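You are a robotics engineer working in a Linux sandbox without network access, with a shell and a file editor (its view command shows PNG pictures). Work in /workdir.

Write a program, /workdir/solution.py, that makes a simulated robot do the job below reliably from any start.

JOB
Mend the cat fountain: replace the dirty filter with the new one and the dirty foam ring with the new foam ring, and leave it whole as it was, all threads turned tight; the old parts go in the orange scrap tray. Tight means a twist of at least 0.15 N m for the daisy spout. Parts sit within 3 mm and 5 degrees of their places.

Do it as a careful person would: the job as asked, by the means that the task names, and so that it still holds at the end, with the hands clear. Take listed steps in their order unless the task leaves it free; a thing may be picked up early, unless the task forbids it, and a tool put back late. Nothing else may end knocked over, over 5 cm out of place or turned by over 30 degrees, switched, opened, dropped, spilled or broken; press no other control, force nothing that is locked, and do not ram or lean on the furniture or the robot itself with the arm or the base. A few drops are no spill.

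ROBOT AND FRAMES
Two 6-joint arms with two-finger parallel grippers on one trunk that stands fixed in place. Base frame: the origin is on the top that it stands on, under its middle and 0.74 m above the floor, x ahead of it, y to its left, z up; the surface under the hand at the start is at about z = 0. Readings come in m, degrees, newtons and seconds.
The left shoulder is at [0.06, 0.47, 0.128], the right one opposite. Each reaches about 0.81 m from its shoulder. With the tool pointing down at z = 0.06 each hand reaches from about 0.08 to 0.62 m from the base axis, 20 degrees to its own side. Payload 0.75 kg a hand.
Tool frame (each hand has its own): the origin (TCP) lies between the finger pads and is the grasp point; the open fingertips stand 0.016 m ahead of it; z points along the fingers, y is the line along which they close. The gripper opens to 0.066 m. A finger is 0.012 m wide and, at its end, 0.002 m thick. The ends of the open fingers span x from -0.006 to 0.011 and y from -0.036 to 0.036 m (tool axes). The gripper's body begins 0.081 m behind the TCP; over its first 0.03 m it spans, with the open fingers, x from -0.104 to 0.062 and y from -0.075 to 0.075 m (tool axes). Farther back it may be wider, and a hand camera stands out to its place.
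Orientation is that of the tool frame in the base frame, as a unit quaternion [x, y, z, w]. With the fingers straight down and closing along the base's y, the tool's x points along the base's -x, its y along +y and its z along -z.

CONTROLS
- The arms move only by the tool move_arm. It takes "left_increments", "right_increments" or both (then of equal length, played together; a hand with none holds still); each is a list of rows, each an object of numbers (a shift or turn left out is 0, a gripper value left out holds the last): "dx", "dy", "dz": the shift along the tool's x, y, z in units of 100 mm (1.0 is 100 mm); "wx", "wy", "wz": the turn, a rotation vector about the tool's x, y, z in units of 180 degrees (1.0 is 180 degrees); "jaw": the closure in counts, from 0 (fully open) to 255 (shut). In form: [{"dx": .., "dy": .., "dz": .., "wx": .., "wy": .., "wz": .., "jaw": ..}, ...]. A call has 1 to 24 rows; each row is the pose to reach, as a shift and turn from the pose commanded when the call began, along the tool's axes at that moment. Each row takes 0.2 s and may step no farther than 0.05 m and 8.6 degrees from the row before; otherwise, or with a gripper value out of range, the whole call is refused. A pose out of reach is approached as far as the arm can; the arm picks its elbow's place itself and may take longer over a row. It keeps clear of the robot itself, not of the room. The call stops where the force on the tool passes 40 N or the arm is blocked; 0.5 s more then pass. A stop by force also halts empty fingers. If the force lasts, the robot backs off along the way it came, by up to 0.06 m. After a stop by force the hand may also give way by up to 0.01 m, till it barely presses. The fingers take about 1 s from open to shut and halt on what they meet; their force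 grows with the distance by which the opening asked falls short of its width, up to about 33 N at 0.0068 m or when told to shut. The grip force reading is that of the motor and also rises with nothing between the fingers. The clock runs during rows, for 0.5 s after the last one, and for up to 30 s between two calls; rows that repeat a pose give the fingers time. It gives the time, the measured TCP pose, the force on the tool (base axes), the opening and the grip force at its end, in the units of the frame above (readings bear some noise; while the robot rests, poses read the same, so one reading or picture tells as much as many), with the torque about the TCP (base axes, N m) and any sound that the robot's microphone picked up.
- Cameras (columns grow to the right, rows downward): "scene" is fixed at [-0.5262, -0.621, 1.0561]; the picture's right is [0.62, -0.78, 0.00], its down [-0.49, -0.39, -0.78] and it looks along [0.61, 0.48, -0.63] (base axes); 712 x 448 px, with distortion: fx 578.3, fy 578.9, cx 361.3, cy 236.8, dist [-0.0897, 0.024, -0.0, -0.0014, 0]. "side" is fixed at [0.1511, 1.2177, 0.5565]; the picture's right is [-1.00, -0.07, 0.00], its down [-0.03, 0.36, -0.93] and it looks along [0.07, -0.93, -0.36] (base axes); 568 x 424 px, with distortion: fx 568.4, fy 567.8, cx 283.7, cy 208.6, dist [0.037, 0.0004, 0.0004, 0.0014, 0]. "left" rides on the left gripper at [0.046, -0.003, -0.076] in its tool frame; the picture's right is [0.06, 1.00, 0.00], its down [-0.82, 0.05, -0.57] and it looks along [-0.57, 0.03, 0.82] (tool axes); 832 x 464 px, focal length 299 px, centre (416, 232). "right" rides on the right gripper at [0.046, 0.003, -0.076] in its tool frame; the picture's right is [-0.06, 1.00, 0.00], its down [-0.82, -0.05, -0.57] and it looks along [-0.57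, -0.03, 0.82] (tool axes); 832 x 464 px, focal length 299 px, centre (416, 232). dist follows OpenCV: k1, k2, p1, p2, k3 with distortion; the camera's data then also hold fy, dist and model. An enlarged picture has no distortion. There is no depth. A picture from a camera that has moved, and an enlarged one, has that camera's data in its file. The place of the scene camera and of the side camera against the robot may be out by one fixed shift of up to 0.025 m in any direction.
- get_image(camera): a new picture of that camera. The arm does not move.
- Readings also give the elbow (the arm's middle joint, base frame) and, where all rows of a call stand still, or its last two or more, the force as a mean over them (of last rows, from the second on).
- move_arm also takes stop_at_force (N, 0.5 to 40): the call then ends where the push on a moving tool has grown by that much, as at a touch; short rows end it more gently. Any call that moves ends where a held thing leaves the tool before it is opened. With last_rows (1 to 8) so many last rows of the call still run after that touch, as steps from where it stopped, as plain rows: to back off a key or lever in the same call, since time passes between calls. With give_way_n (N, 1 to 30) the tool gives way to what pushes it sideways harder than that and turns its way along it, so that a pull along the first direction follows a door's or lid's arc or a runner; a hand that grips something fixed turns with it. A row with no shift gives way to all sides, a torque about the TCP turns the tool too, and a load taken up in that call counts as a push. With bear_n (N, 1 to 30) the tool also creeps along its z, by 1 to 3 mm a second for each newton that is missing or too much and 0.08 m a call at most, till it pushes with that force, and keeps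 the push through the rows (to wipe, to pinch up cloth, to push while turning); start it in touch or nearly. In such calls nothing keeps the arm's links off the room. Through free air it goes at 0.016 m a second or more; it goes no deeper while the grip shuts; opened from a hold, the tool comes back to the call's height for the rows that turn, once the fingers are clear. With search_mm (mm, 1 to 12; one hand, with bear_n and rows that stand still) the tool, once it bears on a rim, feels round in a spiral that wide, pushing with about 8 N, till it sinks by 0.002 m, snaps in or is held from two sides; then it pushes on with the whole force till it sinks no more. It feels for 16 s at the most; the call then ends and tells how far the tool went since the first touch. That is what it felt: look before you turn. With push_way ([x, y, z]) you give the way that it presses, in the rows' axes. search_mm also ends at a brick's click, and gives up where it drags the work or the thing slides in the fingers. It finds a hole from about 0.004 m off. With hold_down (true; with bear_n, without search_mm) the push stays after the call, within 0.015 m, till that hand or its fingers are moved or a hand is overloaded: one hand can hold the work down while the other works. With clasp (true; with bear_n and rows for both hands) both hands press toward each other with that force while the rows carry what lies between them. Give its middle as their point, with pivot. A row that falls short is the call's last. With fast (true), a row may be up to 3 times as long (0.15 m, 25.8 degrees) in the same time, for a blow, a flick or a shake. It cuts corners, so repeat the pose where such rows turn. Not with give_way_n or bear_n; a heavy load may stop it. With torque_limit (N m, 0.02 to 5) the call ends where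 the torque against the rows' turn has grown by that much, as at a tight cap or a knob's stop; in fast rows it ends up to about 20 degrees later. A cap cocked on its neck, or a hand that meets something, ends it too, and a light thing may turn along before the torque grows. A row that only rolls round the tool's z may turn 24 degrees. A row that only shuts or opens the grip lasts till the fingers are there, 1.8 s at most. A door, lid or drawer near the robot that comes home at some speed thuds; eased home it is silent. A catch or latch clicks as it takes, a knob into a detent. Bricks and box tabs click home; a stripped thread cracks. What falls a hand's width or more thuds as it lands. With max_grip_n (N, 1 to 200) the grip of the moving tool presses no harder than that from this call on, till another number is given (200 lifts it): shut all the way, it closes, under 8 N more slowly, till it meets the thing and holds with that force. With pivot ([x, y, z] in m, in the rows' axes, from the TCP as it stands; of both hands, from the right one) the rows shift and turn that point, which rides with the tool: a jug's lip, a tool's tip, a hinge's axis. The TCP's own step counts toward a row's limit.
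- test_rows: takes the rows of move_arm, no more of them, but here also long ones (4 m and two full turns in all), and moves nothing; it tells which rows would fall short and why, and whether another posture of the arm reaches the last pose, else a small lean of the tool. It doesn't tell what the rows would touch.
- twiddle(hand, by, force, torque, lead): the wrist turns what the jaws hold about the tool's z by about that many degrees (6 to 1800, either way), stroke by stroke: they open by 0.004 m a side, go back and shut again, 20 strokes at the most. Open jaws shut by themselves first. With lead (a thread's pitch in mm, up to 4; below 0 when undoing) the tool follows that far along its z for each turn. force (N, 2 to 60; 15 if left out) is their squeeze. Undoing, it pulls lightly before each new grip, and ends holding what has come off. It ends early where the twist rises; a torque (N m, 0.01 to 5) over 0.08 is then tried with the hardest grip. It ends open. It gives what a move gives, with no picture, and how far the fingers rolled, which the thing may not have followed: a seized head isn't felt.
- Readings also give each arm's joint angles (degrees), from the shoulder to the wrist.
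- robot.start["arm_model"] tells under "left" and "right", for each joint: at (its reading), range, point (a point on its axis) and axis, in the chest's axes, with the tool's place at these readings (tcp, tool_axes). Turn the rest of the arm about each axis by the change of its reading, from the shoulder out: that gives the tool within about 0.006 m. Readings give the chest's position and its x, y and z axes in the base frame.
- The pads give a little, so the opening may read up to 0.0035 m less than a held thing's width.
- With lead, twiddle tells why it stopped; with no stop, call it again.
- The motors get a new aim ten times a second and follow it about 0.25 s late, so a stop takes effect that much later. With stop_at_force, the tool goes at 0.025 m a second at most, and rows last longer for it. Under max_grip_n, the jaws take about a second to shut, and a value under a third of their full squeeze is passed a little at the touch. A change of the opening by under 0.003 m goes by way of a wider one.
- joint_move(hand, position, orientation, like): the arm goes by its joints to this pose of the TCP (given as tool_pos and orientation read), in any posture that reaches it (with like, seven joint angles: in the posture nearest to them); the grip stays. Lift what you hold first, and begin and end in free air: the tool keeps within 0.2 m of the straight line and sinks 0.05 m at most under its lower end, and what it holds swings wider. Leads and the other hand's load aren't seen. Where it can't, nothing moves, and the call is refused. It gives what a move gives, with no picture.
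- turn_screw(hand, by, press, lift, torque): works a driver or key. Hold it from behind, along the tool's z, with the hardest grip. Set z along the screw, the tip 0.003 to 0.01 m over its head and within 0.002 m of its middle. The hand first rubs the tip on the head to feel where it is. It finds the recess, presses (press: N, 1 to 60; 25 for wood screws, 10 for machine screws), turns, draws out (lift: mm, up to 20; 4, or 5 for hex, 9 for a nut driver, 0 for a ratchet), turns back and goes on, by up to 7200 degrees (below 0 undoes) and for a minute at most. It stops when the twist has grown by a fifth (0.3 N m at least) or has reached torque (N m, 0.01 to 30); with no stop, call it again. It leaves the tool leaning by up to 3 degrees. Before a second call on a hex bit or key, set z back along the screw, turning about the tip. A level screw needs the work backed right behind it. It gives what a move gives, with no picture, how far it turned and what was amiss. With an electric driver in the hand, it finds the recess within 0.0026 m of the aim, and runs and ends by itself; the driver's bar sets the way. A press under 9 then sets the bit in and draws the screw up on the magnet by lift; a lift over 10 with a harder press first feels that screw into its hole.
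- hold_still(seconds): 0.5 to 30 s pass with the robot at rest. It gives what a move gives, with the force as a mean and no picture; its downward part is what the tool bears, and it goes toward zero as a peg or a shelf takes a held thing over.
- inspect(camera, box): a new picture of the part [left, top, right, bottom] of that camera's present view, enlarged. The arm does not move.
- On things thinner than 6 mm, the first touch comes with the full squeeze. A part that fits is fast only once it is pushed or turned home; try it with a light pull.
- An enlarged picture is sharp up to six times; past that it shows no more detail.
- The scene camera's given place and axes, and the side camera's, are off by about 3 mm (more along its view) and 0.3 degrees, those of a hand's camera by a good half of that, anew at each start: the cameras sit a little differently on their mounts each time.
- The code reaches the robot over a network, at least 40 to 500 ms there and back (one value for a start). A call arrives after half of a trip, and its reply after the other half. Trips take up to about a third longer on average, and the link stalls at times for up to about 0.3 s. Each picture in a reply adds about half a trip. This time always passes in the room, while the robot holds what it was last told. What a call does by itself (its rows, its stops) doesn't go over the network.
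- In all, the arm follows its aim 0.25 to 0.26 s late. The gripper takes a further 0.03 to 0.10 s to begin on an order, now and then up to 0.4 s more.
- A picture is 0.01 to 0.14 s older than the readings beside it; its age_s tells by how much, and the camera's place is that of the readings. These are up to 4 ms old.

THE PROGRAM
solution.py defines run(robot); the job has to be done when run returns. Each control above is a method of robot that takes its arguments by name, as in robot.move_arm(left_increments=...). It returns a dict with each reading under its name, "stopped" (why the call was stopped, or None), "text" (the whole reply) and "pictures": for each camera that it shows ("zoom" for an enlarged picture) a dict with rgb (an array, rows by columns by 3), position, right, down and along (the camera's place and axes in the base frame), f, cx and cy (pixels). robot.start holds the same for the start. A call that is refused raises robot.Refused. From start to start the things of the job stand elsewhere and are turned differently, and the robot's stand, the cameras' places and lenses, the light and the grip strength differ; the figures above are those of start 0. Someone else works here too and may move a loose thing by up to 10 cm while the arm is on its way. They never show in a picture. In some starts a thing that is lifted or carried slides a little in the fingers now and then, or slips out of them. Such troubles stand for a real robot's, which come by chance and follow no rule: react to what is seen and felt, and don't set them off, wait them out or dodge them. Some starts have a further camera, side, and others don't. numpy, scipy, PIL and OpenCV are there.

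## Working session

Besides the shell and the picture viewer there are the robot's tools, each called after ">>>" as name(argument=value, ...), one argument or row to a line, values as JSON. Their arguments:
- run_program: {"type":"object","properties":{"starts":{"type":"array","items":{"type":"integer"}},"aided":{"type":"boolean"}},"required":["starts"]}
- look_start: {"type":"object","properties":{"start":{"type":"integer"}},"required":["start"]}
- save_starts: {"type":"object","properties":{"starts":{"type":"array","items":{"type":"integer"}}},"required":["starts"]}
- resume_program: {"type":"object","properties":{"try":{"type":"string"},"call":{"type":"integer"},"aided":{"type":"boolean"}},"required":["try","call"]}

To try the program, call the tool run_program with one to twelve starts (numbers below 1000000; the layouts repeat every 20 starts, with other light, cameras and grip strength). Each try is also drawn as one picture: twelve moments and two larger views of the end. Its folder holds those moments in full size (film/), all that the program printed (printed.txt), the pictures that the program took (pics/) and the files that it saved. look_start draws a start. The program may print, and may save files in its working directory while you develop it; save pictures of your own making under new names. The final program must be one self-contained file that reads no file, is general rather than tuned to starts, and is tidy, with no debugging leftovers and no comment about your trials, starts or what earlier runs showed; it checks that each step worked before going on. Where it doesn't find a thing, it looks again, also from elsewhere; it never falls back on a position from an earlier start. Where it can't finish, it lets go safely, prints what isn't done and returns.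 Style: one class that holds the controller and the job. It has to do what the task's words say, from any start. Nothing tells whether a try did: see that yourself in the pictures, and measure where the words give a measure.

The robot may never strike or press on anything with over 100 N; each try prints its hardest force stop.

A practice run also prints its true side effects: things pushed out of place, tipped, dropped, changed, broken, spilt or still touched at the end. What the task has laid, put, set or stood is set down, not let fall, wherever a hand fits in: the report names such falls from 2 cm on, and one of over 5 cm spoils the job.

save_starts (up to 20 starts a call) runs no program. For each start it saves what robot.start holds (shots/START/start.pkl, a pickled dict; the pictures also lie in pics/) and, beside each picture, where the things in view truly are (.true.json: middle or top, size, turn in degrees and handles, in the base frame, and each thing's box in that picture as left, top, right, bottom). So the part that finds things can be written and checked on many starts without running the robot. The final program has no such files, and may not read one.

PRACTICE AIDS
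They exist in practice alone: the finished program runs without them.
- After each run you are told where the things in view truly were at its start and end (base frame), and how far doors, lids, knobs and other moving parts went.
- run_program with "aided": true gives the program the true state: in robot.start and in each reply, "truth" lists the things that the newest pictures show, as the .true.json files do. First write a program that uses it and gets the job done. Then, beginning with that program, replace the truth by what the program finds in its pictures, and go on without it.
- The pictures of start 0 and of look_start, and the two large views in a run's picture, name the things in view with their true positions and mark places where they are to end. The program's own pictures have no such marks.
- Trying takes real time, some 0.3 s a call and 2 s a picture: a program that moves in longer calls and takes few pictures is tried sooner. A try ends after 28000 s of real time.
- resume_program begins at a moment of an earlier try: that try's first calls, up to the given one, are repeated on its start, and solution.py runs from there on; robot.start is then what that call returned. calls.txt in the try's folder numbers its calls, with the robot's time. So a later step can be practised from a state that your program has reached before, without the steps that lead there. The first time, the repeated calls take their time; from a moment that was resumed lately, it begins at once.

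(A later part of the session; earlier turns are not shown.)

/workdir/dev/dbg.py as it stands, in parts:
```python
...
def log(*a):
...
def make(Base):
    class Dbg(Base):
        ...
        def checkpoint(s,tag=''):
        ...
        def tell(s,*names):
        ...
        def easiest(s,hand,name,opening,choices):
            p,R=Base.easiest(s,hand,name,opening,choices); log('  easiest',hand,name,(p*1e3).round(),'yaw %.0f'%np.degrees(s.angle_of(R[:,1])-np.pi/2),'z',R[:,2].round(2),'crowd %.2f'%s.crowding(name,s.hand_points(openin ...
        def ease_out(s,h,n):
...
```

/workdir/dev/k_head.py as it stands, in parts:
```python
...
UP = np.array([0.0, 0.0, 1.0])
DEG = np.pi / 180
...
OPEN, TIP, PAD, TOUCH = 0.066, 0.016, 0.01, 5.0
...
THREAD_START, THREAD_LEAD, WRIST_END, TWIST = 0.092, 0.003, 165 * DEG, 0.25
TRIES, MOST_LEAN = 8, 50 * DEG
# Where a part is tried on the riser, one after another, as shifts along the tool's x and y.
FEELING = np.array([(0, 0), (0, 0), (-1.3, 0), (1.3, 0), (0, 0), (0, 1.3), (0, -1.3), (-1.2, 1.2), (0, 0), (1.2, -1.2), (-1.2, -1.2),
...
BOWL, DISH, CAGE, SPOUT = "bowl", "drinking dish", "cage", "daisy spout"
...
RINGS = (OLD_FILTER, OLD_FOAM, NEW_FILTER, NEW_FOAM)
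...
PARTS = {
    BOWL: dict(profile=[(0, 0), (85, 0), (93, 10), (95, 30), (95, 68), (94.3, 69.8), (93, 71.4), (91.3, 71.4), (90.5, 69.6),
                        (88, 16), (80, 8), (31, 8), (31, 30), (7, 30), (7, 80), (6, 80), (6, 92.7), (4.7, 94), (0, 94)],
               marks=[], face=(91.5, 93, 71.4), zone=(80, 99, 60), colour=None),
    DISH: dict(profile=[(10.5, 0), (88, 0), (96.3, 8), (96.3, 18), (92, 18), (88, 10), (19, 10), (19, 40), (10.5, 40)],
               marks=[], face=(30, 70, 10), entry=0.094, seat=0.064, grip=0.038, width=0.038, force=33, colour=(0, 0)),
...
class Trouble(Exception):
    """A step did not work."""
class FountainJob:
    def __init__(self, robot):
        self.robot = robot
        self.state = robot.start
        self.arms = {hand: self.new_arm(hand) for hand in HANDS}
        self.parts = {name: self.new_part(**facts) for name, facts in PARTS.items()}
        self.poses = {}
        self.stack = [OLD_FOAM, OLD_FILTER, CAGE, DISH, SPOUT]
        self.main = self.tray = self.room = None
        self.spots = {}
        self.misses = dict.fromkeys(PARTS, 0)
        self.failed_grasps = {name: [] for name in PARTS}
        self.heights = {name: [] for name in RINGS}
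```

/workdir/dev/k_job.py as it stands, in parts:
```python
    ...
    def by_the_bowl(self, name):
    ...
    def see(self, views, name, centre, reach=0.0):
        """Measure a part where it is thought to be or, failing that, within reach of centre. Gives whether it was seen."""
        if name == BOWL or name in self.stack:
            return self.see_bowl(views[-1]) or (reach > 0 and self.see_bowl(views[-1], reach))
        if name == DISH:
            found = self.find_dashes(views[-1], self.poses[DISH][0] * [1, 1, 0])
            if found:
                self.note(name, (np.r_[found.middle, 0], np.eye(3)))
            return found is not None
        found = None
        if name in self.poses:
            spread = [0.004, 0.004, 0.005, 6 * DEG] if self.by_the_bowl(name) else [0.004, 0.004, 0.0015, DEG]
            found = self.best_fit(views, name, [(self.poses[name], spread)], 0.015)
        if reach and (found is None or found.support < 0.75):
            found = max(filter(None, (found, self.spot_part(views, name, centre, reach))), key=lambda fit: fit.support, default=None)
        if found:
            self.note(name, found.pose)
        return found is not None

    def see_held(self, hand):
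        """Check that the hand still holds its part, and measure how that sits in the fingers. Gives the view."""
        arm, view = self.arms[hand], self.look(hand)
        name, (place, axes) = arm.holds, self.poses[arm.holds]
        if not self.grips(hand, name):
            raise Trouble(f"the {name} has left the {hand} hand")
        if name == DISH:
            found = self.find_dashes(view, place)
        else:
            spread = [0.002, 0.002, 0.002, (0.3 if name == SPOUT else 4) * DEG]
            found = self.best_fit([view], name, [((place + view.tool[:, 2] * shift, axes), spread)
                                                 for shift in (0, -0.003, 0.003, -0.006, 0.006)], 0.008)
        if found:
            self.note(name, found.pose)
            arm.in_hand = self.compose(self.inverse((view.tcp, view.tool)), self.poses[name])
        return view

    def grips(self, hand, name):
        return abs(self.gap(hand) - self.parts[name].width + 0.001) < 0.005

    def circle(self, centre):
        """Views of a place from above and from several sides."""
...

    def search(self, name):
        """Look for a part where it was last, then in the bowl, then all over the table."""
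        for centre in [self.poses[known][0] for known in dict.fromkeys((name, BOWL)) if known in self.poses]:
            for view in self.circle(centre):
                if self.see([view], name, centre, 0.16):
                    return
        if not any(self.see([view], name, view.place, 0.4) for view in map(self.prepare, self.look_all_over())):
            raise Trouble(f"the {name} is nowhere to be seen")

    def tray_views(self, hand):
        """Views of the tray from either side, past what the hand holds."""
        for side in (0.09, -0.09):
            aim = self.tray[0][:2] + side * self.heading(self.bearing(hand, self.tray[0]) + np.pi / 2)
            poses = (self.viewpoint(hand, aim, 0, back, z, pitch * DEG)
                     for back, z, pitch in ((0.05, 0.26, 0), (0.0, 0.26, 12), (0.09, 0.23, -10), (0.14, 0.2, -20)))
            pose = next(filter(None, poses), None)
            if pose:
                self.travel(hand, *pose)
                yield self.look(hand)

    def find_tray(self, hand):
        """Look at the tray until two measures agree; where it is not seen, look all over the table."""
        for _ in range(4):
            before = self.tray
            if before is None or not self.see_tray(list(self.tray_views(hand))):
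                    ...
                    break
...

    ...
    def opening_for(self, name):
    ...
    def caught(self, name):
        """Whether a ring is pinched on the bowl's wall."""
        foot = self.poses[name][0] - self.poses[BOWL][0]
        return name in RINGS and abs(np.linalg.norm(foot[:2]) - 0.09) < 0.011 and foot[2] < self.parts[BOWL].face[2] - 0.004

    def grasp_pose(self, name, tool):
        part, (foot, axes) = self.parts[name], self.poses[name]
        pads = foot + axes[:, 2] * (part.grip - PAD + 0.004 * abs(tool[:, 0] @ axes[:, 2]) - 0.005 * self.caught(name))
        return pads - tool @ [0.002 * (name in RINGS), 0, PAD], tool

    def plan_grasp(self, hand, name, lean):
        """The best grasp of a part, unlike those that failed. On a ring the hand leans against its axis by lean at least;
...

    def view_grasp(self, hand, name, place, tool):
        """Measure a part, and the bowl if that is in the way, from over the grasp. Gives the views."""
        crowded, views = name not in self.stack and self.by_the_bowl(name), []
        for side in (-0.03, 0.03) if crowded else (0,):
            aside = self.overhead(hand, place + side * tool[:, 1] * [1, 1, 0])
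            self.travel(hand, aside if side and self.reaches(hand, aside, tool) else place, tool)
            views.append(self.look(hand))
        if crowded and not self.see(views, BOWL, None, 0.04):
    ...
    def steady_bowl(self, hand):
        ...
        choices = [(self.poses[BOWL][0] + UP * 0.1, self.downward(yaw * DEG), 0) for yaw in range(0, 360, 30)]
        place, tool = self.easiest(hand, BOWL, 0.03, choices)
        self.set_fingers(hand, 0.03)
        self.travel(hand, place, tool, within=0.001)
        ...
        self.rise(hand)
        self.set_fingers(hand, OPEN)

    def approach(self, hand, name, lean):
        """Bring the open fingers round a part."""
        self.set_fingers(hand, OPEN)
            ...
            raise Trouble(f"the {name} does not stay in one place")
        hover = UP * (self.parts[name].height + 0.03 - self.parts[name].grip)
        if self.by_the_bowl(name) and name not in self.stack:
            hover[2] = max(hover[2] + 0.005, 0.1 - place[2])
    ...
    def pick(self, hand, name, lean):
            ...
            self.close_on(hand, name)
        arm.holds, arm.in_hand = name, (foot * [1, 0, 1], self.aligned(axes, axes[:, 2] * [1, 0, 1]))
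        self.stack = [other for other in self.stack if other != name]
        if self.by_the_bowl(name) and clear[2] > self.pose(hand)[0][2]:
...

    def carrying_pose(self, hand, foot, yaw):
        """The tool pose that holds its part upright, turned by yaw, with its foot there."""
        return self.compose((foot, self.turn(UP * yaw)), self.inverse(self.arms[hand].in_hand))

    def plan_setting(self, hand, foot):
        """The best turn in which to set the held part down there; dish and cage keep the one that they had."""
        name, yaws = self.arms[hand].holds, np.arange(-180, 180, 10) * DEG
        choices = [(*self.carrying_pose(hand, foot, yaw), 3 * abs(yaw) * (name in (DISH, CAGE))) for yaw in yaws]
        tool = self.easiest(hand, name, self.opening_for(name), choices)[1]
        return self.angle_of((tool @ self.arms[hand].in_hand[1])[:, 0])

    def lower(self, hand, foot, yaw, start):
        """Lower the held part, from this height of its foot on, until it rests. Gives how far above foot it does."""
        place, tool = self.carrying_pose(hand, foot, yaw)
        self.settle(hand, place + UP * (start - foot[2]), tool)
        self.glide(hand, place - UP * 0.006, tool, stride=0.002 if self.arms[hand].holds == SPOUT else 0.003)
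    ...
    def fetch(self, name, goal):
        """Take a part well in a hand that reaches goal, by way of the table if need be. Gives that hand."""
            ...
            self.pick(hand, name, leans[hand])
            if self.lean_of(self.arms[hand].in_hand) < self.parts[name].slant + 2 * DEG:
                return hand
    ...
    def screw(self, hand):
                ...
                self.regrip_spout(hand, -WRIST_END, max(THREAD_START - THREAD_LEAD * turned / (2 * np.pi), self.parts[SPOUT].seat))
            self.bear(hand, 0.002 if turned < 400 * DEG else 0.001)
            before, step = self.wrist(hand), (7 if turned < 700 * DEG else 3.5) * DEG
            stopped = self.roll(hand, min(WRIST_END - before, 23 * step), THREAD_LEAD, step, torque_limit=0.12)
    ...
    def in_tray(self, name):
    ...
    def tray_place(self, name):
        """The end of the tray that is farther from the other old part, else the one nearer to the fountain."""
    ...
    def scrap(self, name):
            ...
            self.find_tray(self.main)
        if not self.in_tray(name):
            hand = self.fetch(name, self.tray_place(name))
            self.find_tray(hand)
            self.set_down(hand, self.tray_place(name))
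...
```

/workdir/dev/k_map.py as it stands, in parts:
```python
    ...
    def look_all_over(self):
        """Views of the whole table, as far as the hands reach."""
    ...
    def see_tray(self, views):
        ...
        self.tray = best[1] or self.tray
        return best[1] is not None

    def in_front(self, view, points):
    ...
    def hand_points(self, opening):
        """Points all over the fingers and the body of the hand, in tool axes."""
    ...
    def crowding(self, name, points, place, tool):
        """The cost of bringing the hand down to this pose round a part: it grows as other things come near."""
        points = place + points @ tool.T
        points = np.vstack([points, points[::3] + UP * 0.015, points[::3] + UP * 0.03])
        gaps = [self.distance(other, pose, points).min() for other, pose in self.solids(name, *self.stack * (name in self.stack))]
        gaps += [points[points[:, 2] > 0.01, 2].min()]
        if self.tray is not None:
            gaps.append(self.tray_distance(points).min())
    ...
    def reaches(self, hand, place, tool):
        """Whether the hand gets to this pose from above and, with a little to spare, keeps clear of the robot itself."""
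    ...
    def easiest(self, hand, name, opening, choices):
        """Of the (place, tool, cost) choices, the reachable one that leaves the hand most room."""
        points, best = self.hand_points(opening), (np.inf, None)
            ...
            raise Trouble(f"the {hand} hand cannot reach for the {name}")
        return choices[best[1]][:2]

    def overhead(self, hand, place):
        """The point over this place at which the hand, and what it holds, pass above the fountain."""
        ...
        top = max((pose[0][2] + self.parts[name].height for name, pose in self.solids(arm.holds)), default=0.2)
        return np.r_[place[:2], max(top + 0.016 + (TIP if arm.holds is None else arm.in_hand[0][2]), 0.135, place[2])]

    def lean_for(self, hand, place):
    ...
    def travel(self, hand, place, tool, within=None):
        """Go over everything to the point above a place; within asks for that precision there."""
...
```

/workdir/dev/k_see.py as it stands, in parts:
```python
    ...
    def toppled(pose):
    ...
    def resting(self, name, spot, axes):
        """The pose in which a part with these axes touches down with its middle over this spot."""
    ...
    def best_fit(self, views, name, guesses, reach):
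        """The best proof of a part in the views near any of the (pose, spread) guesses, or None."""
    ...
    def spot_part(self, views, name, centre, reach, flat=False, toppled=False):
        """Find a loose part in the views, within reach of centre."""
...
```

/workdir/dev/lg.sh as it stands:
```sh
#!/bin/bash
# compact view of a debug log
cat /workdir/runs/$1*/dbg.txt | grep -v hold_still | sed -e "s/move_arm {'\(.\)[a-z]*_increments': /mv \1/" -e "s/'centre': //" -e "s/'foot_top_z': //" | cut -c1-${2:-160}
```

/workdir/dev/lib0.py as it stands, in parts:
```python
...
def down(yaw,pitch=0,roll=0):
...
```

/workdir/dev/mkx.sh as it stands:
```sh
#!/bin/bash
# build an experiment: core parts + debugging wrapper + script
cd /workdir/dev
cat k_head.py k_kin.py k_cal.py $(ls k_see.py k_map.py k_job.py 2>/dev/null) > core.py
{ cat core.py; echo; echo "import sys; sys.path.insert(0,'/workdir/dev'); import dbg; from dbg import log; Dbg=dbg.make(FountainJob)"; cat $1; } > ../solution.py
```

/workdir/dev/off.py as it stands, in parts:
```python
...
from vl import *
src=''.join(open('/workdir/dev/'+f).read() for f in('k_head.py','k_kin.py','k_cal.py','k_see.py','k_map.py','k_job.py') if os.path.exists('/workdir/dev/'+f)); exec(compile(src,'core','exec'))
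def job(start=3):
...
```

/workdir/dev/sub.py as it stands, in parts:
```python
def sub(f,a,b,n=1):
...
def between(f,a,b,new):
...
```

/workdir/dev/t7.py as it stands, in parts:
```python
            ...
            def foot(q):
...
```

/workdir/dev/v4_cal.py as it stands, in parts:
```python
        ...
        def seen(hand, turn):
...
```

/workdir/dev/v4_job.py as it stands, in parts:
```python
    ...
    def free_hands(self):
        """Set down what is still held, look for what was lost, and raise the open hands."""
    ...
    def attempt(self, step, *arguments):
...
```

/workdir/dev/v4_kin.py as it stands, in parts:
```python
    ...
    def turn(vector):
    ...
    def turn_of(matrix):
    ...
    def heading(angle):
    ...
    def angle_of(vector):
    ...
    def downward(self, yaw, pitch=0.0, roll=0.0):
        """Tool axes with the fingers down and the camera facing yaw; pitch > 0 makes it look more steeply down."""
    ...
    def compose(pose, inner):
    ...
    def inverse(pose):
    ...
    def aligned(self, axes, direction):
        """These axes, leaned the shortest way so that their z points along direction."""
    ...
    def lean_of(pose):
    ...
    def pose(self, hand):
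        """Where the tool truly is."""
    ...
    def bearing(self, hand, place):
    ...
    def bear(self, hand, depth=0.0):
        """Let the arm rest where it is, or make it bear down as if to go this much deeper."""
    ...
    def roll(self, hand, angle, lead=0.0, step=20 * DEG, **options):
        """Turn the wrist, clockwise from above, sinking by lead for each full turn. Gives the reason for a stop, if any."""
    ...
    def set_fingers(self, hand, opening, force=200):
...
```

```bash
cd /workdir/dev; cat > p4.py <<'EOF'
from sub import *
J,M,H,S='k_job.py','k_map.py','k_head.py','k_see.py'
# ---- seeing
sub(J,'''            spread = [0.004, 0.004, 0.005, 6 * DEG] if self.by_the_bowl(name) else [0.004, 0.004, 0.0015, DEG]
            found = self.best_fit(views, name, [(self.poses[name], spread)], 0.015)
''','''            askew = self.by_the_bowl(name) or self.toppled(self.poses[name])
            spread = [0.004, 0.004, 0.005, 6 * DEG] if askew else [0.004, 0.004, 0.0015, DEG]
            found = self.best_fit(views, name, [(self.poses[name], spread)], 0.015)
''')
sub(J,'''            spread = [0.002, 0.002, 0.002, (0.3 if name == SPOUT else 4) * DEG]
            found = self.best_fit([view], name, [((place''','''            spread = [0.002, 0.002, 0.002, (0.3 if name == SPOUT and self.slant(hand) < 3 * DEG else 4) * DEG]
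            found = self.best_fit([view], name, [((place''')
sub(J,'''    def grips(self, hand, name):
''','''    def slant(self, hand):
        """How far the hand must lean for its part to be upright."""
        return np.arccos(np.clip(-self.arms[hand].in_hand[1][2, 2], -1, 1))

    def grips(self, hand, name):
''')
between(J,'    def search(self, name):','    def tray_views','''    def see_toppled(self, views, name, centre):
        """Find a part that has toppled near centre, in two views at once. Gives whether it was seen."""
        fits = [self.spot_part(pair, name, centre, 0.16, toppled=True) for pair in zip(np.roll(views, 1), views)]
        found = max(filter(None, fits), key=lambda fit: fit.support, default=None)
        if found:
            self.poses[name] = found.pose
        return found is not None

    def search(self, name):
        """Look for a part where it was last, then in the bowl, then all over the table."""
        for centre in [self.poses[known][0] for known in dict.fromkeys((name, BOWL)) if known in self.poses]:
            views = []
            for view in self.circle(centre):
                views.append(view)
                if self.see([view], name, centre, 0.16):
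                    return
            if self.parts[name].topples and self.see_toppled(views, name, centre):
                return
        for view in map(self.prepare, self.look_all_over()):
            if self.see([view], name, view.place, 0.4):
                return
            found = self.parts[name].topples and self.spot_part([view], name, view.place, 0.4, toppled=True)
            if found and found.support > 0.72:
                self.poses[name] = found.pose
                return
        raise Trouble(f"the {name} is nowhere to be seen")

''')
# ---- grasping
sub(J,'''        return name in RINGS and abs(np.linalg.norm(foot[:2]) - 0.09) < 0.011 and foot[2] < self.parts[BOWL].face[2] - 0.004
''','''        return (name in RINGS and not self.on_edge(name) and abs(np.linalg.norm(foot[:2]) - 0.09) < 0.011
                and foot[2] < self.parts[BOWL].face[2] - 0.004)

    def on_edge(self, name):
        return name in RINGS and self.toppled(self.poses[name])
''')
sub(J,'''        part, (foot, axes) = self.parts[name], self.poses[name]
        pads =''','''        part, (foot, axes) = self.parts[name], self.poses[name]
        if self.on_edge(name):
            return foot + axes[:, 2] * part.height / 2 - tool[:, 2] * (part.radius - 0.003), tool
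        pads =''')
between(J,'    def plan_grasp(self, hand, name, lean):','    def view_grasp','''    def upright_grasps(self, hand, name, lean):
        """Tool axes for taking a part across its width, and their costs. On a ring the hand leans against its axis by lean
        at least; on the other parts it leans only where nothing else will do."""
        ring, caught, (foot, axes) = name in RINGS, self.caught(name), self.poses[name]
        steepest = 50 if ring else 0 if name in self.stack else 30
        pitches = np.arange(-steepest, steepest + 1, 10) * DEG
        tilt = self.aligned(np.eye(3), axes[:, 2] if self.lean_of(self.poses[name]) > 3 * DEG else UP)
        outward = self.bearing(hand, foot)
        if name not in self.stack and self.by_the_bowl(name):
            outward = self.angle_of(foot - self.poses[BOWL][0])
        for yaw in outward + np.arange(0, 360, 90 if caught else 15) * DEG:
            for pitch in pitches[np.abs(pitches) >= -lean * ring - DEG]:
                tool = tilt @ self.downward(yaw, pitch)
                yield tool, ((20 if caught else 3) * pitch ** 2 + 0.1 * (pitch > 0) + 2 * self.lean_of((foot, tool)) ** 2
                             + 20 * (abs(pitch) > self.parts[name].slant))

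    def toppled_grasps(self, name):
        """Tool axes for taking a toppled part, and their costs: a ring by its faces, the spout by its head from near its top."""
        ring, axis = name in RINGS, self.poses[name][1][:, 2]
        for yaw in self.angle_of(axis) + np.arange(90 * ring, 360, 15 if axis[2] < -0.95 else 180) * DEG:
            for pitch in np.arange(-40, 41, 10) * DEG:
                tool = self.downward(yaw, pitch)
                yield tool, 3 * pitch ** 2 if ring else 6 * np.arccos(np.clip(-tool[:, 2] @ axis, -1, 1))

    def plan_grasp(self, hand, name, lean):
        """The best grasp of a part, unlike those that failed."""
        part, choices = self.parts[name], []
        part.width = part.height if self.on_edge(name) else PARTS[name]["width"]
        for tool, cost in self.toppled_grasps(name) if self.toppled(self.poses[name]) else self.upright_grasps(hand, name, lean):
            tried = sum(np.linalg.norm(self.turn_of(tool.T @ failed)) < 12 * DEG for failed in self.failed_grasps[name])
            choices.append((*self.grasp_pose(name, tool), cost + 3 * tried))
        return choices[self.easiest(hand, name, self.opening_for(name), choices)][:2]

''')
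sub(J,'''        crowded, views = name not in self.stack and self.by_the_bowl(name), []
        for side in (-0.03, 0.03) if crowded else (0,):
            aside = self.overhead(hand, place + side * tool[:, 1] * [1, 1, 0])
            self.travel(hand, aside if side and self.reaches(hand, aside, tool) else place, tool)
''','''        crowded, toppled, views = name not in self.stack and self.by_the_bowl(name), self.toppled(self.poses[name]), []
        upright = self.aligned(tool, -UP)
        axes = upright if toppled and self.reaches(hand, place, upright) else tool
        for side in (-0.03, 0.03) if crowded or toppled else (0,):
            aside = self.overhead(hand, place + side * tool[:, 1] * [1, 1, 0])
            self.travel(hand, aside if side and self.reaches(hand, aside, axes) else place, axes)
''')
sub(J,'''        place, tool = self.easiest(hand, BOWL, 0.03, choices)
''','''        place, tool, _ = choices[self.easiest(hand, BOWL, 0.03, choices)]
''')
sub(J,'''        hover = UP * (self.parts[name].height + 0.03 - self.parts[name].grip)
''','''        hover = UP * (0.06 if self.toppled(self.poses[name]) else self.parts[name].height + 0.03 - self.parts[name].grip)
''')
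sub(J,'''        arm.holds, arm.in_hand = name, (foot * [1, 0, 1], self.aligned(axes, axes[:, 2] * [1, 0, 1]))
''','''        axes = self.aligned(axes, axes[:, 2] * ([0, 1, 0] if self.on_edge(name) else [1, 0, 1]))
        arm.holds, arm.in_hand = name, (np.r_[foot[0], -axes[1, 2] * part.height / 2, foot[2]], axes)
''')
between(J,'    def carrying_pose','    def lower','''    def carrying_pose(self, hand, foot, yaw):
        """The tool pose that holds its part there, turned by yaw and as upright as the hand can lean."""
        arm = self.arms[hand]
        axes, lean = arm.in_hand[1], min(self.slant(hand), MOST_SLANT)
        up = np.r_[np.sin(lean) * self.heading(self.angle_of(axes[:, 2])), -np.cos(lean)]
        rest = self.resting(arm.holds, foot, self.turn(UP * yaw) @ self.aligned(axes, up).T @ axes)
        return self.compose(rest, self.inverse(arm.in_hand))

    def plan_setting(self, hand, foot):
        """The best turn in which to set the held part down there; dish and cage keep the one that they had."""
        name, yaws = self.arms[hand].holds, np.arange(-180, 180, 10) * DEG
        choices = [(*self.carrying_pose(hand, foot, yaw), 3 * abs(yaw) * (name in (DISH, CAGE))) for yaw in yaws]
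        return yaws[self.easiest(hand, name, self.opening_for(name), choices)]

''')
sub(J,'''        for _ in range(4):
            hands = [self.main]''','''        for _ in range(6):
            hands = [self.main]''')
sub(J,'''            if self.lean_of(self.arms[hand].in_hand) < self.parts[name].slant + 2 * DEG:''','''            if self.slant(hand) < self.parts[name].slant + 2 * DEG:''')
# ---- screwing: the longer the reach, the softer the arm
sub(J,'''            self.bear(hand, 0.002 if turned < 400 * DEG else 0.001)
''','''            reach = np.linalg.norm(self.pose(hand)[0][:2] - self.arms[hand].shoulder)
            self.bear(hand, 0.002 if turned < 400 * DEG else 0.001 if turned < 700 * DEG else 0.002 * (reach / 0.3) ** 2)
''')
# ---- parts that fell into the tray
sub(J,'''        if not self.in_tray(name):
            hand = self.fetch(name, self.tray_place(name))
''','''        if not self.in_tray(name) or name in self.fallen:
            self.fallen.discard(name)
            hand = self.fetch(name, self.tray_place(name))
''')
sub(J,'''        self.set_fingers(hand, OPEN)
        if self.by_the_bowl(name):
            self.stack.append(name)
''','''        self.fallen.add(name)
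        self.set_fingers(hand, OPEN)
        if self.by_the_bowl(name):
            self.stack.append(name)
''')
sub(H,'''        self.spots = {}
''','''        self.spots, self.fallen = {}, set()
''')
sub(H,'TRIES, MOST_LEAN = 8, 50 * DEG\n','''# A part that leans by more than MOST_LEAN has toppled; the hand leans by MOST_SLANT at most to set one down.
TRIES, MOST_LEAN, MOST_SLANT = 8, 50 * DEG, 42 * DEG
''')
# ---- planning
sub(M,'''        points = place + points @ tool.T
        points = np.vstack([points, points[::3] + UP * 0.015, points[::3] + UP * 0.03])
''','''        behind, points = points[:, 2] < -0.02, place + points @ tool.T
        over_table = points[behind, 2].min()
        points = np.vstack([points, points[::3] + UP * 0.015, points[::3] + UP * 0.03])
''')
sub(M,'''        gaps += [points[points[:, 2] > 0.01, 2].min()]
''','''        gaps.append(over_table)
''')
sub(M,'''        """Of the (place, tool, cost) choices, the reachable one that leaves the hand most room."""''','''        """Of the (place, tool, cost) choices, the index of the reachable one that leaves the hand most room."""''')
sub(M,'''        return choices[best[1]][:2]
''','''        return best[1]
''')
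sub(M,'''        return np.r_[place[:2], max(top + 0.016 + (TIP if arm.holds is None else arm.in_hand[0][2]), 0.135, place[2])]
''','''        hang = TIP if arm.holds is None else max(arm.in_hand[0][2], 0.055 * np.sin(self.slant(hand)))
        return np.r_[place[:2], max(top + 0.016 + hang, 0.135, place[2])]
''')
sub('dbg.py',"p,R=Base.easiest(s,hand,name,opening,choices); log(","i=Base.easiest(s,hand,name,opening,choices); p,R=choices[i][:2]; log(")
sub('dbg.py',"s.crowding(name,s.hand_points(opening),p,R)); return p,R","s.crowding(name,s.hand_points(opening),p,R)); return i")
EOF
python3 p4.py && ./mkx.sh x13.py && python3 -c "import core" && cat x18.py && cat t16.py off.py | head -60
```

```text
def run(robot):
    import traceback
    s=Dbg(robot); st=s.steps()
    try:
        for what,step,*args in st[:4]: s.attempt(step,*args)
        s.checkpoint('open')
        for k in range(12):
            n=(SPOUT,CAGE)[k%2]; log('@ CARRY',k,n,f'#{s.ncall}')
            try: s.set_aside(n)
            except Trouble as e:
                s.look('left'); s.look('right'); s.tell(n); log('@ lost',n,s.truths.get(s.TN.get(n,n))); s.checkpoint('lost'); s.free_hands()
    except Exception: log('@ FAILED',traceback.format_exc())
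from off import *
import copy
def setup(run,n):
    cks=sorted(int(f.split('ck')[-1][:-4]) for f in glob.glob(f'/workdir/runs/{run}/ck*.pkl')); c=max(k for k in cks if k<n)
    s=job(int(run.split('start')[1])); s.__dict__.update(pickle.load(open(f'/workdir/runs/{run}/ck{c}.pkl','rb'))); return s
if __name__=='__main__':
    s=setup('030_start122',567); v=s.prepare(load('030_start122',567))
    s.poses[CAGE]=(np.array([259.7,-132.2,111.6])/1e3,np.eye(3))
    ims=[]
    for p in ([260,-132.6,0],[263.9,-134,0]):
        pose=(np.array(p)/1e3,np.eye(3)); im=v.rgb[:,:,::-1].copy(); pts=s.contour(v,BOWL,pose,s.solids(BOWL))
        for q in proj(v,pose[0]+pts): cv2.circle(im,(int(q[0]*16),int(q[1]*16)),24,(0,0,255),-1,cv2.LINE_AA,4)
        f=s.fit_part([v],BOWL,pose,[.004,.004,.0005,.2*DEG],s.solids(BOWL)); print(f.pose[0],f.support,f.count); ims.append(im)
    cv2.imwrite('/workdir/my/f.png',np.hstack(ims))
# offline harness
import pickle,glob,sys,time,os
from vl import *
src=''.join(open('/workdir/dev/'+f).read() for f in('k_head.py','k_kin.py','k_cal.py','k_see.py','k_map.py','k_job.py') if os.path.exists('/workdir/dev/'+f)); exec(compile(src,'core','exec'))
def job(start=3):
    return FountainJob(SimpleNamespace(start=pickle.load(open(f'/workdir/shots/{start%20}/start.pkl','rb'))))
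def overlay(s,v,name,pose,others=(),size=400,r=None,text=''):
    part=s.parts[name]; P=pose[0]+pose[1]@[0,0,part.face[2]]; r=r or part.radius*1.35
    u=proj(v,P); k=v.f*r/np.linalg.norm(P-v.place); sc=size/(2*k); M=np.array([[sc,0,size/2-sc*u[0]],[0,sc,size/2-sc*u[1]]]); im=cv2.warpAffine(v.rgb[:,:,::-1],M,(size,size),flags=cv2.INTER_CUBIC)
    pts=s.contour(v,name,pose,others)
    for p in (proj(v,pose[0]+pts@pose[1].T)@M[:,:2].T+M[:,2]) if len(pts) else []: cv2.circle(im,(int(round(p[0]*16)),int(round(p[1]*16))),18,(0,0,255),-1,cv2.LINE_AA,4)
    cv2.putText(im,text,(3,size-5),0,0.5,(0,255,255),1); return im
```

```bash
cd /workdir/dev; cat > x19.py <<'EOF'
def run(robot):
    import traceback
    s=Dbg(robot,'/workdir/runs/038_start303/ck286.pkl')
    try:
        s.free_hands(); log('@ known',s.poses[SPOUT])
        hand=s.attempt(s.fetch,SPOUT,s.poses[BOWL][0]); log('@ FETCHED',f'#{s.ncall}'); s.tell(SPOUT); s.checkpoint('fetched')
    except Exception: log('@ FAILED',traceback.format_exc())
EOF
./mkx.sh x19.py; tail -5 /workdir/runs/038_start303/dbg.txt | cut -c1-200; grep -n "CHECKPOINT" /workdir/runs/038_start303/dbg.txt
```

```text
#954 t=1564 move_arm {'left_increments': 2, 'max_grip_n': 200} p [350.9 491.1 136. ] tilt [0.1 0.6] yaw 3 F [0.7, 1.6, -7.9] Mz 0.05 gap 65.9 0.1 
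#955 hold_still {'seconds': 0.5} 
#956 look left
  fit cage 1 1 ('sup 0.85 n 210 like 0.97', [351.3, 488.2, -2.1], '0.6')
  ~ see True cage [351.3 488.2  -2.1] lean 0.6 err [-3.7 -0.8 -2.1] true tilt 0 yaw -72.0
425:CHECKPOINT 272 open
451:CHECKPOINT 286 lost
697:CHECKPOINT 412 lost
942:CHECKPOINT 536 lost
1185:CHECKPOINT 659 lost
1432:CHECKPOINT 784 lost
1680:CHECKPOINT 911 lost
```

>>> resume_program(
  try="038_start303",
  call=286,
  aided=true,
)

```text
start 303: the program ran to its end; ended at 817 s after 199 calls; force stops 0; side effects: fount daisy is still touched; picture: runs/039_start303/film.png
truly, at the start (base frame, m): cat fountain middle [0.238, 0.094, 0.047], turned -87.0 degrees; new foam ring middle [0.076, 0.19, 0.009], turned -86.0 degrees; new filter middle [0.068, 0.289, 0.007], turned -86.0 degrees; drinking dish middle [0.238, 0.094, 0.084], turned -87.0 degrees; daisy spout middle [0.238, 0.094, 0.111], turned -87.0 degrees; orange scrap tray top [0.21, -0.26, 0.004], turned -90.0 degrees; leaflet middle [0.54, 0.017, 0.133], turned -102.0 degrees; orange scrap tray middle [0.21, -0.26, 0.013], turned -90.0 degrees
truly, at the end (base frame, m): cat fountain middle [0.238, 0.093, 0.047], turned -86.0 degrees; new foam ring middle [0.076, 0.19, 0.009], turned -86.0 degrees; new filter middle [0.068, 0.289, 0.007], turned -86.0 degrees; filter cage middle [0.338, 0.499, 0.022], turned -83.0 degrees; drinking dish middle [0.277, 0.339, 0.02], turned -85.0 degrees; daisy spout middle [0.375, 0.198, 0.048], turned 83.0 degrees; dirty filter middle [0.238, 0.093, 0.055], turned -86.0 degrees; dirty foam ring middle [0.238, 0.093, 0.039], turned -86.0 degrees; orange scrap tray top [0.21, -0.26, 0.004], turned -90.0 degrees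; leaflet middle [0.54, 0.017, 0.133], turned -102.0 degrees; orange scrap tray middle [0.21, -0.26, 0.013], turned -90.0 degrees; small scrubbing brush middle [0.579, 0.503, 0.042], turned -75.0 degrees; watering can middle [0.59, -0.46, 0.106], turned -90.0 degrees
Trying again: a pose is out of the left arm's reach.
Trying again: a pose is out of the left arm's reach.
Trying again: a pose is out of the left arm's reach.
Trying again: a pose is out of the left arm's reach.
Trying again: a pose is out of the left arm's reach.
Trying again: a pose is out of the left arm's reach.
Trying again: a pose is out of the left arm's reach.
```

```bash
cd /workdir/dev; ./lg.sh 039_start303 170 | head -110
```

```text
@ RETRY
#287 t=460 mv l2, 'max_grip_n': 200} p [422.7 417.9  90. ] tilt [-0.2  0.3] yaw -203 F [0.1, -0.7, -1.7] Mz -0.01 gap 66.1 0.1 
#288 t=462 mv l5} p [422.4 418.4 135.2] tilt [-0.2  0.4] yaw -203 F [0.8, -0.2, -7.5] Mz 0.02 gap 66.1 0.0 
@ known (array([0.4219, 0.4177, 0.    ]), array([[ 0.4945, -0.8692, -0.0019],
       [ 0.8692,  0.4945,  0.0008],
       [ 0.0003, -0.002 ,  1.    ]]))
> pick left daisy spout t=462
> approach left daisy spout t=462
#289 t=463 mv l2, 'max_grip_n': 200} p [422.8 418.6 136.1] tilt [-0.   0.4] yaw -203 F [1.2, -0.5, -7.8] Mz 0.04 gap 66.1 0.2 
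  easiest left daisy spout [422. 418.  54.] yaw -218 z [ 0.  0. -1.] crowd 0.00
#290 t=465 mv l5} p [422.  418.7 134.3] tilt [ 0.3 -0.1] yaw -218 F [9.9, -0.7, 1.6] Mz 0.03 gap 66.1 0.2 
#292 look left
  fit daisy spout 1 1 None
  ~ see False daisy spout [421.9 417.7   0. ] lean 0.1 err [-63.1 -27.3   0. ] true tilt 180 yaw -24.0
> search daisy spout t=466
#293 t=473 mv l24} p [375.2 425.7 187.6] tilt [-7.2 -0.2] yaw 1 F [1.1, 0.6, -8.3] Mz 0.06 gap 66.1 0.1 
#294 t=474 mv l3} p [372.4 425.6 192.5] tilt [-7.3  1.4] yaw -8 F [6.6, 1.4, -2.4] Mz 0.04 gap 66.1 0.1 
#296 look left
  fit daisy spout 1 1 None
  fit daisy spout 1 2 None
  fit daisy spout 1 2 None
  ~ see False daisy spout [421.9 417.7   0. ] lean 0.1 err [-63.1 -27.3   0. ] true tilt 180 yaw -24.0
#297 t=479 mv l13} p [372.1 356.7 190.5] tilt [-4.6 -6.2] yaw 52 F [11.1, -2.6, 2.9] Mz -0.07 gap 66.1 0.0 
#299 look left
  fit daisy spout 1 1 None
  fit daisy spout 1 2 None
  fit daisy spout 1 2 None
  ~ see False daisy spout [421.9 417.7   0. ] lean 0.1 err [-63.1 -27.3   0. ] true tilt 180 yaw -24.0
#300 t=486 mv l23} p [391.7 493.3 189.6] tilt [-2.7  7.4] yaw -68 F [12.7, -0.2, 3.6] Mz 0.04 gap 66.1 0.1 
#302 look left
  fit daisy spout 1 1 None
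  fit daisy spout 1 2 None
  fit daisy spout 1 2 None
  ~ see False daisy spout [421.9 417.7   0. ] lean 0.1 err [-63.1 -27.3   0. ] true tilt 180 yaw -24.0
#304 t=492 mv l13} p [263.5 442.1 191.1] tilt [-7.   1.1] yaw -8 F [10.9, 0.3, 1.6] Mz 0.01 gap 66.1 0.1 
#306 look left
  fit daisy spout 1 1 None
  fit daisy spout 1 2 None
  fit daisy spout 1 2 None
  fit daisy spout 1 2 None
  fit daisy spout 1 2 None
  ~ see False daisy spout [421.9 417.7   0. ] lean 0.1 err [-63.1 -27.3   0. ] true tilt 180 yaw -24.0
#307 t=498 mv l21} p [444.  362.5 191. ] tilt [ 3.3 -7.4] yaw -248 F [-10.9, 2.8, -3.0] Mz -0.07 gap 66.1 0.0 
#309 look left
  fit daisy spout 1 1 None
  ~ see False daisy spout [421.9 417.7   0. ] lean 0.1 err [-63.1 -27.3   0. ] true tilt 180 yaw -24.0
#310 t=506 mv l24} p [455.9 425.6 190.8] tilt [4.9 1.2] yaw -36 F [-3.4, -0.4, -1.4] Mz 0.04 gap 66.1 0.1 
#311 t=510 mv l16} p [458.8 466.1 190.9] tilt [5.2 6.3] yaw -128 F [-2.3, 0.6, -2.8] Mz 0.01 gap 66.1 0.1 
#313 look left
  fit daisy spout 1 1 None
  fit daisy spout 1 2 None
  fit daisy spout 1 2 None
  ~ see False daisy spout [421.9 417.7   0. ] lean 0.1 err [-63.1 -27.3   0. ] true tilt 180 yaw -24.0
  fit daisy spout 2 25 ('sup 0.78 n 130 like 0.71', [479.0, 444.9, 59.8], '3.1')
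  fit daisy spout 2 25 ('sup 0.80 n 121 like 0.88', [478.9, 444.6, 59.9], '3.0')
  fit daisy spout 2 25 ('sup 0.80 n 121 like 0.89', [479.1, 444.7, 59.9], '2.4')
  fit daisy spout 2 25 ('sup 0.79 n 121 like 0.79', [479.3, 445.1, 59.5], '1.4')
  fit daisy spout 2 25 ('sup 0.79 n 121 like 0.80', [479.3, 445.1, 59.5], '1.3')
  fit daisy spout 2 25 ('sup 0.79 n 113 like 0.80', [479.2, 445.1, 59.0], '1.0')
  fit daisy spout 2 25 ('sup 0.73 n 122 like 0.82', [479.2, 444.8, 59.3], '1.9')
#314 t=522 mv l24} p [438.1 439.1 170.9] tilt [ 4.2 10.6] yaw 19 F [-12.1, 2.1, -4.5] Mz -0.07 gap 66.1 0.1 
#315 t=526 mv l21} p [422.3 418.2 151.5] tilt [0.1 0. ] yaw -218 F [12.9, -0.9, 1.8] Mz -0.07 gap 66.1 0.2 
  easiest left daisy spout [484. 440.  21.] yaw -240 z [-0.32  0.56 -0.77] crowd 0.05
#316 t=529 mv l6} p [510.2 455.4 151.3] tilt [ 0.3 -0.2] yaw -240 F [-14.5, -1.7, -3.9] Mz 0.03 gap 66.1 0.1 
#318 look left
#319 t=532 mv l5} p [459.1 426.2 150.4] tilt [0.  0.3] yaw -240 F [15.1, -0.6, 1.6] Mz -0.01 gap 66.1 0.1 
#321 look left
  fit daisy spout 2 1 ('sup 0.62 n 123 like 0.78', [480.0, 444.5, 62.2], '2.0')
  fit daisy spout 2 2 None
  fit daisy spout 2 2 None
  ~ see True daisy spout [480.  444.5  62.2] lean 2.0 err [-5.  -0.5 62.2] true tilt 180 yaw -24.0
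#322 t=537 mv l9} p [485.5 438.5 155.2] tilt [-17.5  32.1] yaw -241 F [-17.1, 5.6, -3.6] Mz -0.14 gap 66.1 0.0 
#323 t=538 mv l2, 'max_grip_n': 200} p [485.6 438.5 155.3] tilt [-17.5  32.1] yaw -241 F [-15.7, 6.0, -2.5] Mz -0.11 gap 66.1 0.0 
#324 t=541 mv l13} p [487.  437.   83.8] tilt [-17.9  31.9] yaw -240 F [8.4, -2.6, 1.6] Mz 0.12 gap 66.1 0.1 
#325 t=543 mv l8} p [483.3 439.2  80.6] tilt [-18.6  32.1] yaw -240 F [-7.7, 3.1, -3.1] Mz -0.08 gap 66.1 0.0 
#326 t=546 mv l8} p [485.  438.9  82.6] tilt [-18.4  32. ] yaw -240 F [-5.6, 0.9, -2.9] Mz -0.06 gap 66.1 0.0 
#328 look left
  fit daisy spout 3 1 ('sup 0.63 n 183 like 0.81', [480.1, 444.9, 60.3], '2.4')
  ~ see True daisy spout [480.1 444.9  60.3] lean 2.4 err [-4.9 -0.1 60.3] true tilt 180 yaw -24.0
#329 t=548 mv l2} p [486.3 438.2  78.9] tilt [-17.8  31.8] yaw -240 F [1.4, -0.6, 4.0] Mz 0.05 gap 66.1 0.1 
#330 t=550 mv l2} p [484.8 438.8  68.4] tilt [-18.5  32. ] yaw -240 F [2.1, 0.1, 4.2] Mz 0.1 gap 66.1 0.0 
#331 t=550 mv l2} p [485.  439.1  60.6] tilt [-18.4  32. ] yaw -240 F [2.6, -0.7, 4.8] Mz 0.06 gap 66.1 0.1 
#332 t=552 mv l2} p [485.2 438.2  52.1] tilt [-18.2  31.9] yaw -240 F [3.4, -1.4, 3.4] Mz 0.09 gap 66.1 0.1 
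#333 t=553 mv l2} p [484.9 438.6  44.4] tilt [-18.1  31.9] yaw -240 F [3.2, -0.8, 4.1] Mz 0.04 gap 66.1 0.1 
#334 t=554 mv l2} p [485.4 438.1  36.1] tilt [-18.2  32. ] yaw -240 F [3.0, -0.8, 4.3] Mz 0.09 gap 66.1 0.1 
#335 t=555 mv l2} p [484.6 438.1  29.1] tilt [-18.3  31.9] yaw -240 F [2.8, -1.0, 3.8] Mz 0.07 gap 66.1 0.1 
#336 t=556 mv l2} p [484.7 438.8  22.1] tilt [-18.2  32. ] yaw -240 F [2.7, -1.2, 4.5] Mz 0.1 gap 66.1 0.1 
  glide True [-0.4  0.3  0.7]
#337 t=557 mv l2, 'max_grip_n': 33} p [484.  439.1  20.4] tilt [-18.4  32. ] yaw -240 F [3.9, -0.9, 5.1] Mz 0.17 gap 54.1 28.9 
#338 t=560 mv l9} p [484.  438.5 144.9] tilt [-18.8  32. ] yaw -240 F [0.3, -0.5, -7.5] Mz -0.11 gap 54.1 28.8 
#340 look left
  fit daisy spout 1 5 ('sup 0.72 n 38 like 0.63', [480.0, 445.7, 183.7], '2.0')
  ~ held daisy spout [480.  445.7 183.7] lean 2.0 err [-6.   0.7 58.7] true tilt 180 yaw -23.0
  in_hand [-32.2  -0.8 -23.4] [38.5 -0.9]
> set_down left t=561
  easiest left daisy spout [370. 190.  37.] yaw -262 z [ 0.11 -0.66 -0.74] crowd 0.00
#341 t=566 mv l20} p [370.4 191.7 148.7] tilt [  6.4 -37.6] yaw -262 F [3.4, -0.9, 5.0] Mz -0.23 gap 53.4 27.4 
#343 look left
  fit daisy spout 1 5 ('sup 0.77 n 45 like 0.58', [365.5, 229.5, 148.0], '80.0')
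  ~ held daisy spout [365.5 229.5 148. ] lean 80.0 err [-9.5 29.5 53. ] true tilt 98 yaw -2.0
  in_hand [-30.5  -1.1 -26.3] [35.2 -0.4]
#344 t=570 mv l6} p [370.7 189.7  72.1] tilt [  6.5 -37.7] yaw -261 F [2.6, 0.3, 5.2] Mz -0.15 gap 53.4 27.2 
#345 t=572 mv l8} p [368.5 190.7  53.6] tilt [  6.1 -37.5] yaw -261 F [1.6, -1.0, -4.3] Mz -0.04 gap 53.4 27.2 
#346 t=575 mv l8} p [369.6 188.6  56.3] tilt [  6.1 -37.7] yaw -261 F [4.8, -2.0, -3.8] Mz -0.07 gap 53.4 27.0 
#347 t=577 mv l8} p [373.  189.1  56.6] tilt [  6.8 -37.9] yaw -261 F [-3.5, 1.3, -2.9] Mz 0.18 gap 53.4 27.3 
#348 t=579 mv l8} p [369.5 189.3  55.3] tilt [  6.3 -37.7] yaw -261 F [-0.7, 0.0, -4.8] Mz 0.12 gap 53.4 26.9 
#349 t=580 mv l1} p [371.1 188.7  55.7] tilt [  6.9 -37.8] yaw -261 F [1.6, -0.1, 4.8] Mz -0.2 gap 53.4 27.6 
#350 t=581 mv l1} p [370.8 187.9  51.5] tilt [  6.5 -38. ] yaw -261 F [0.7, -1.4, 4.5] Mz 0.09 gap 53.4 27.6 
#351 t=582 mv l1} p [369.5 189.2  49. ] tilt [  6.2 -37.6] yaw -261 F [-1.1, 1.7, 3.0] Mz 0.1 gap 53.4 27.1 
#352 t=583 mv l1} p [369.2 189.6  47.4] tilt [  6.4 -37.7] yaw -261 F [1.8, -0.4, 5.6] Mz -0.23 gap 53.4 26.9 
```

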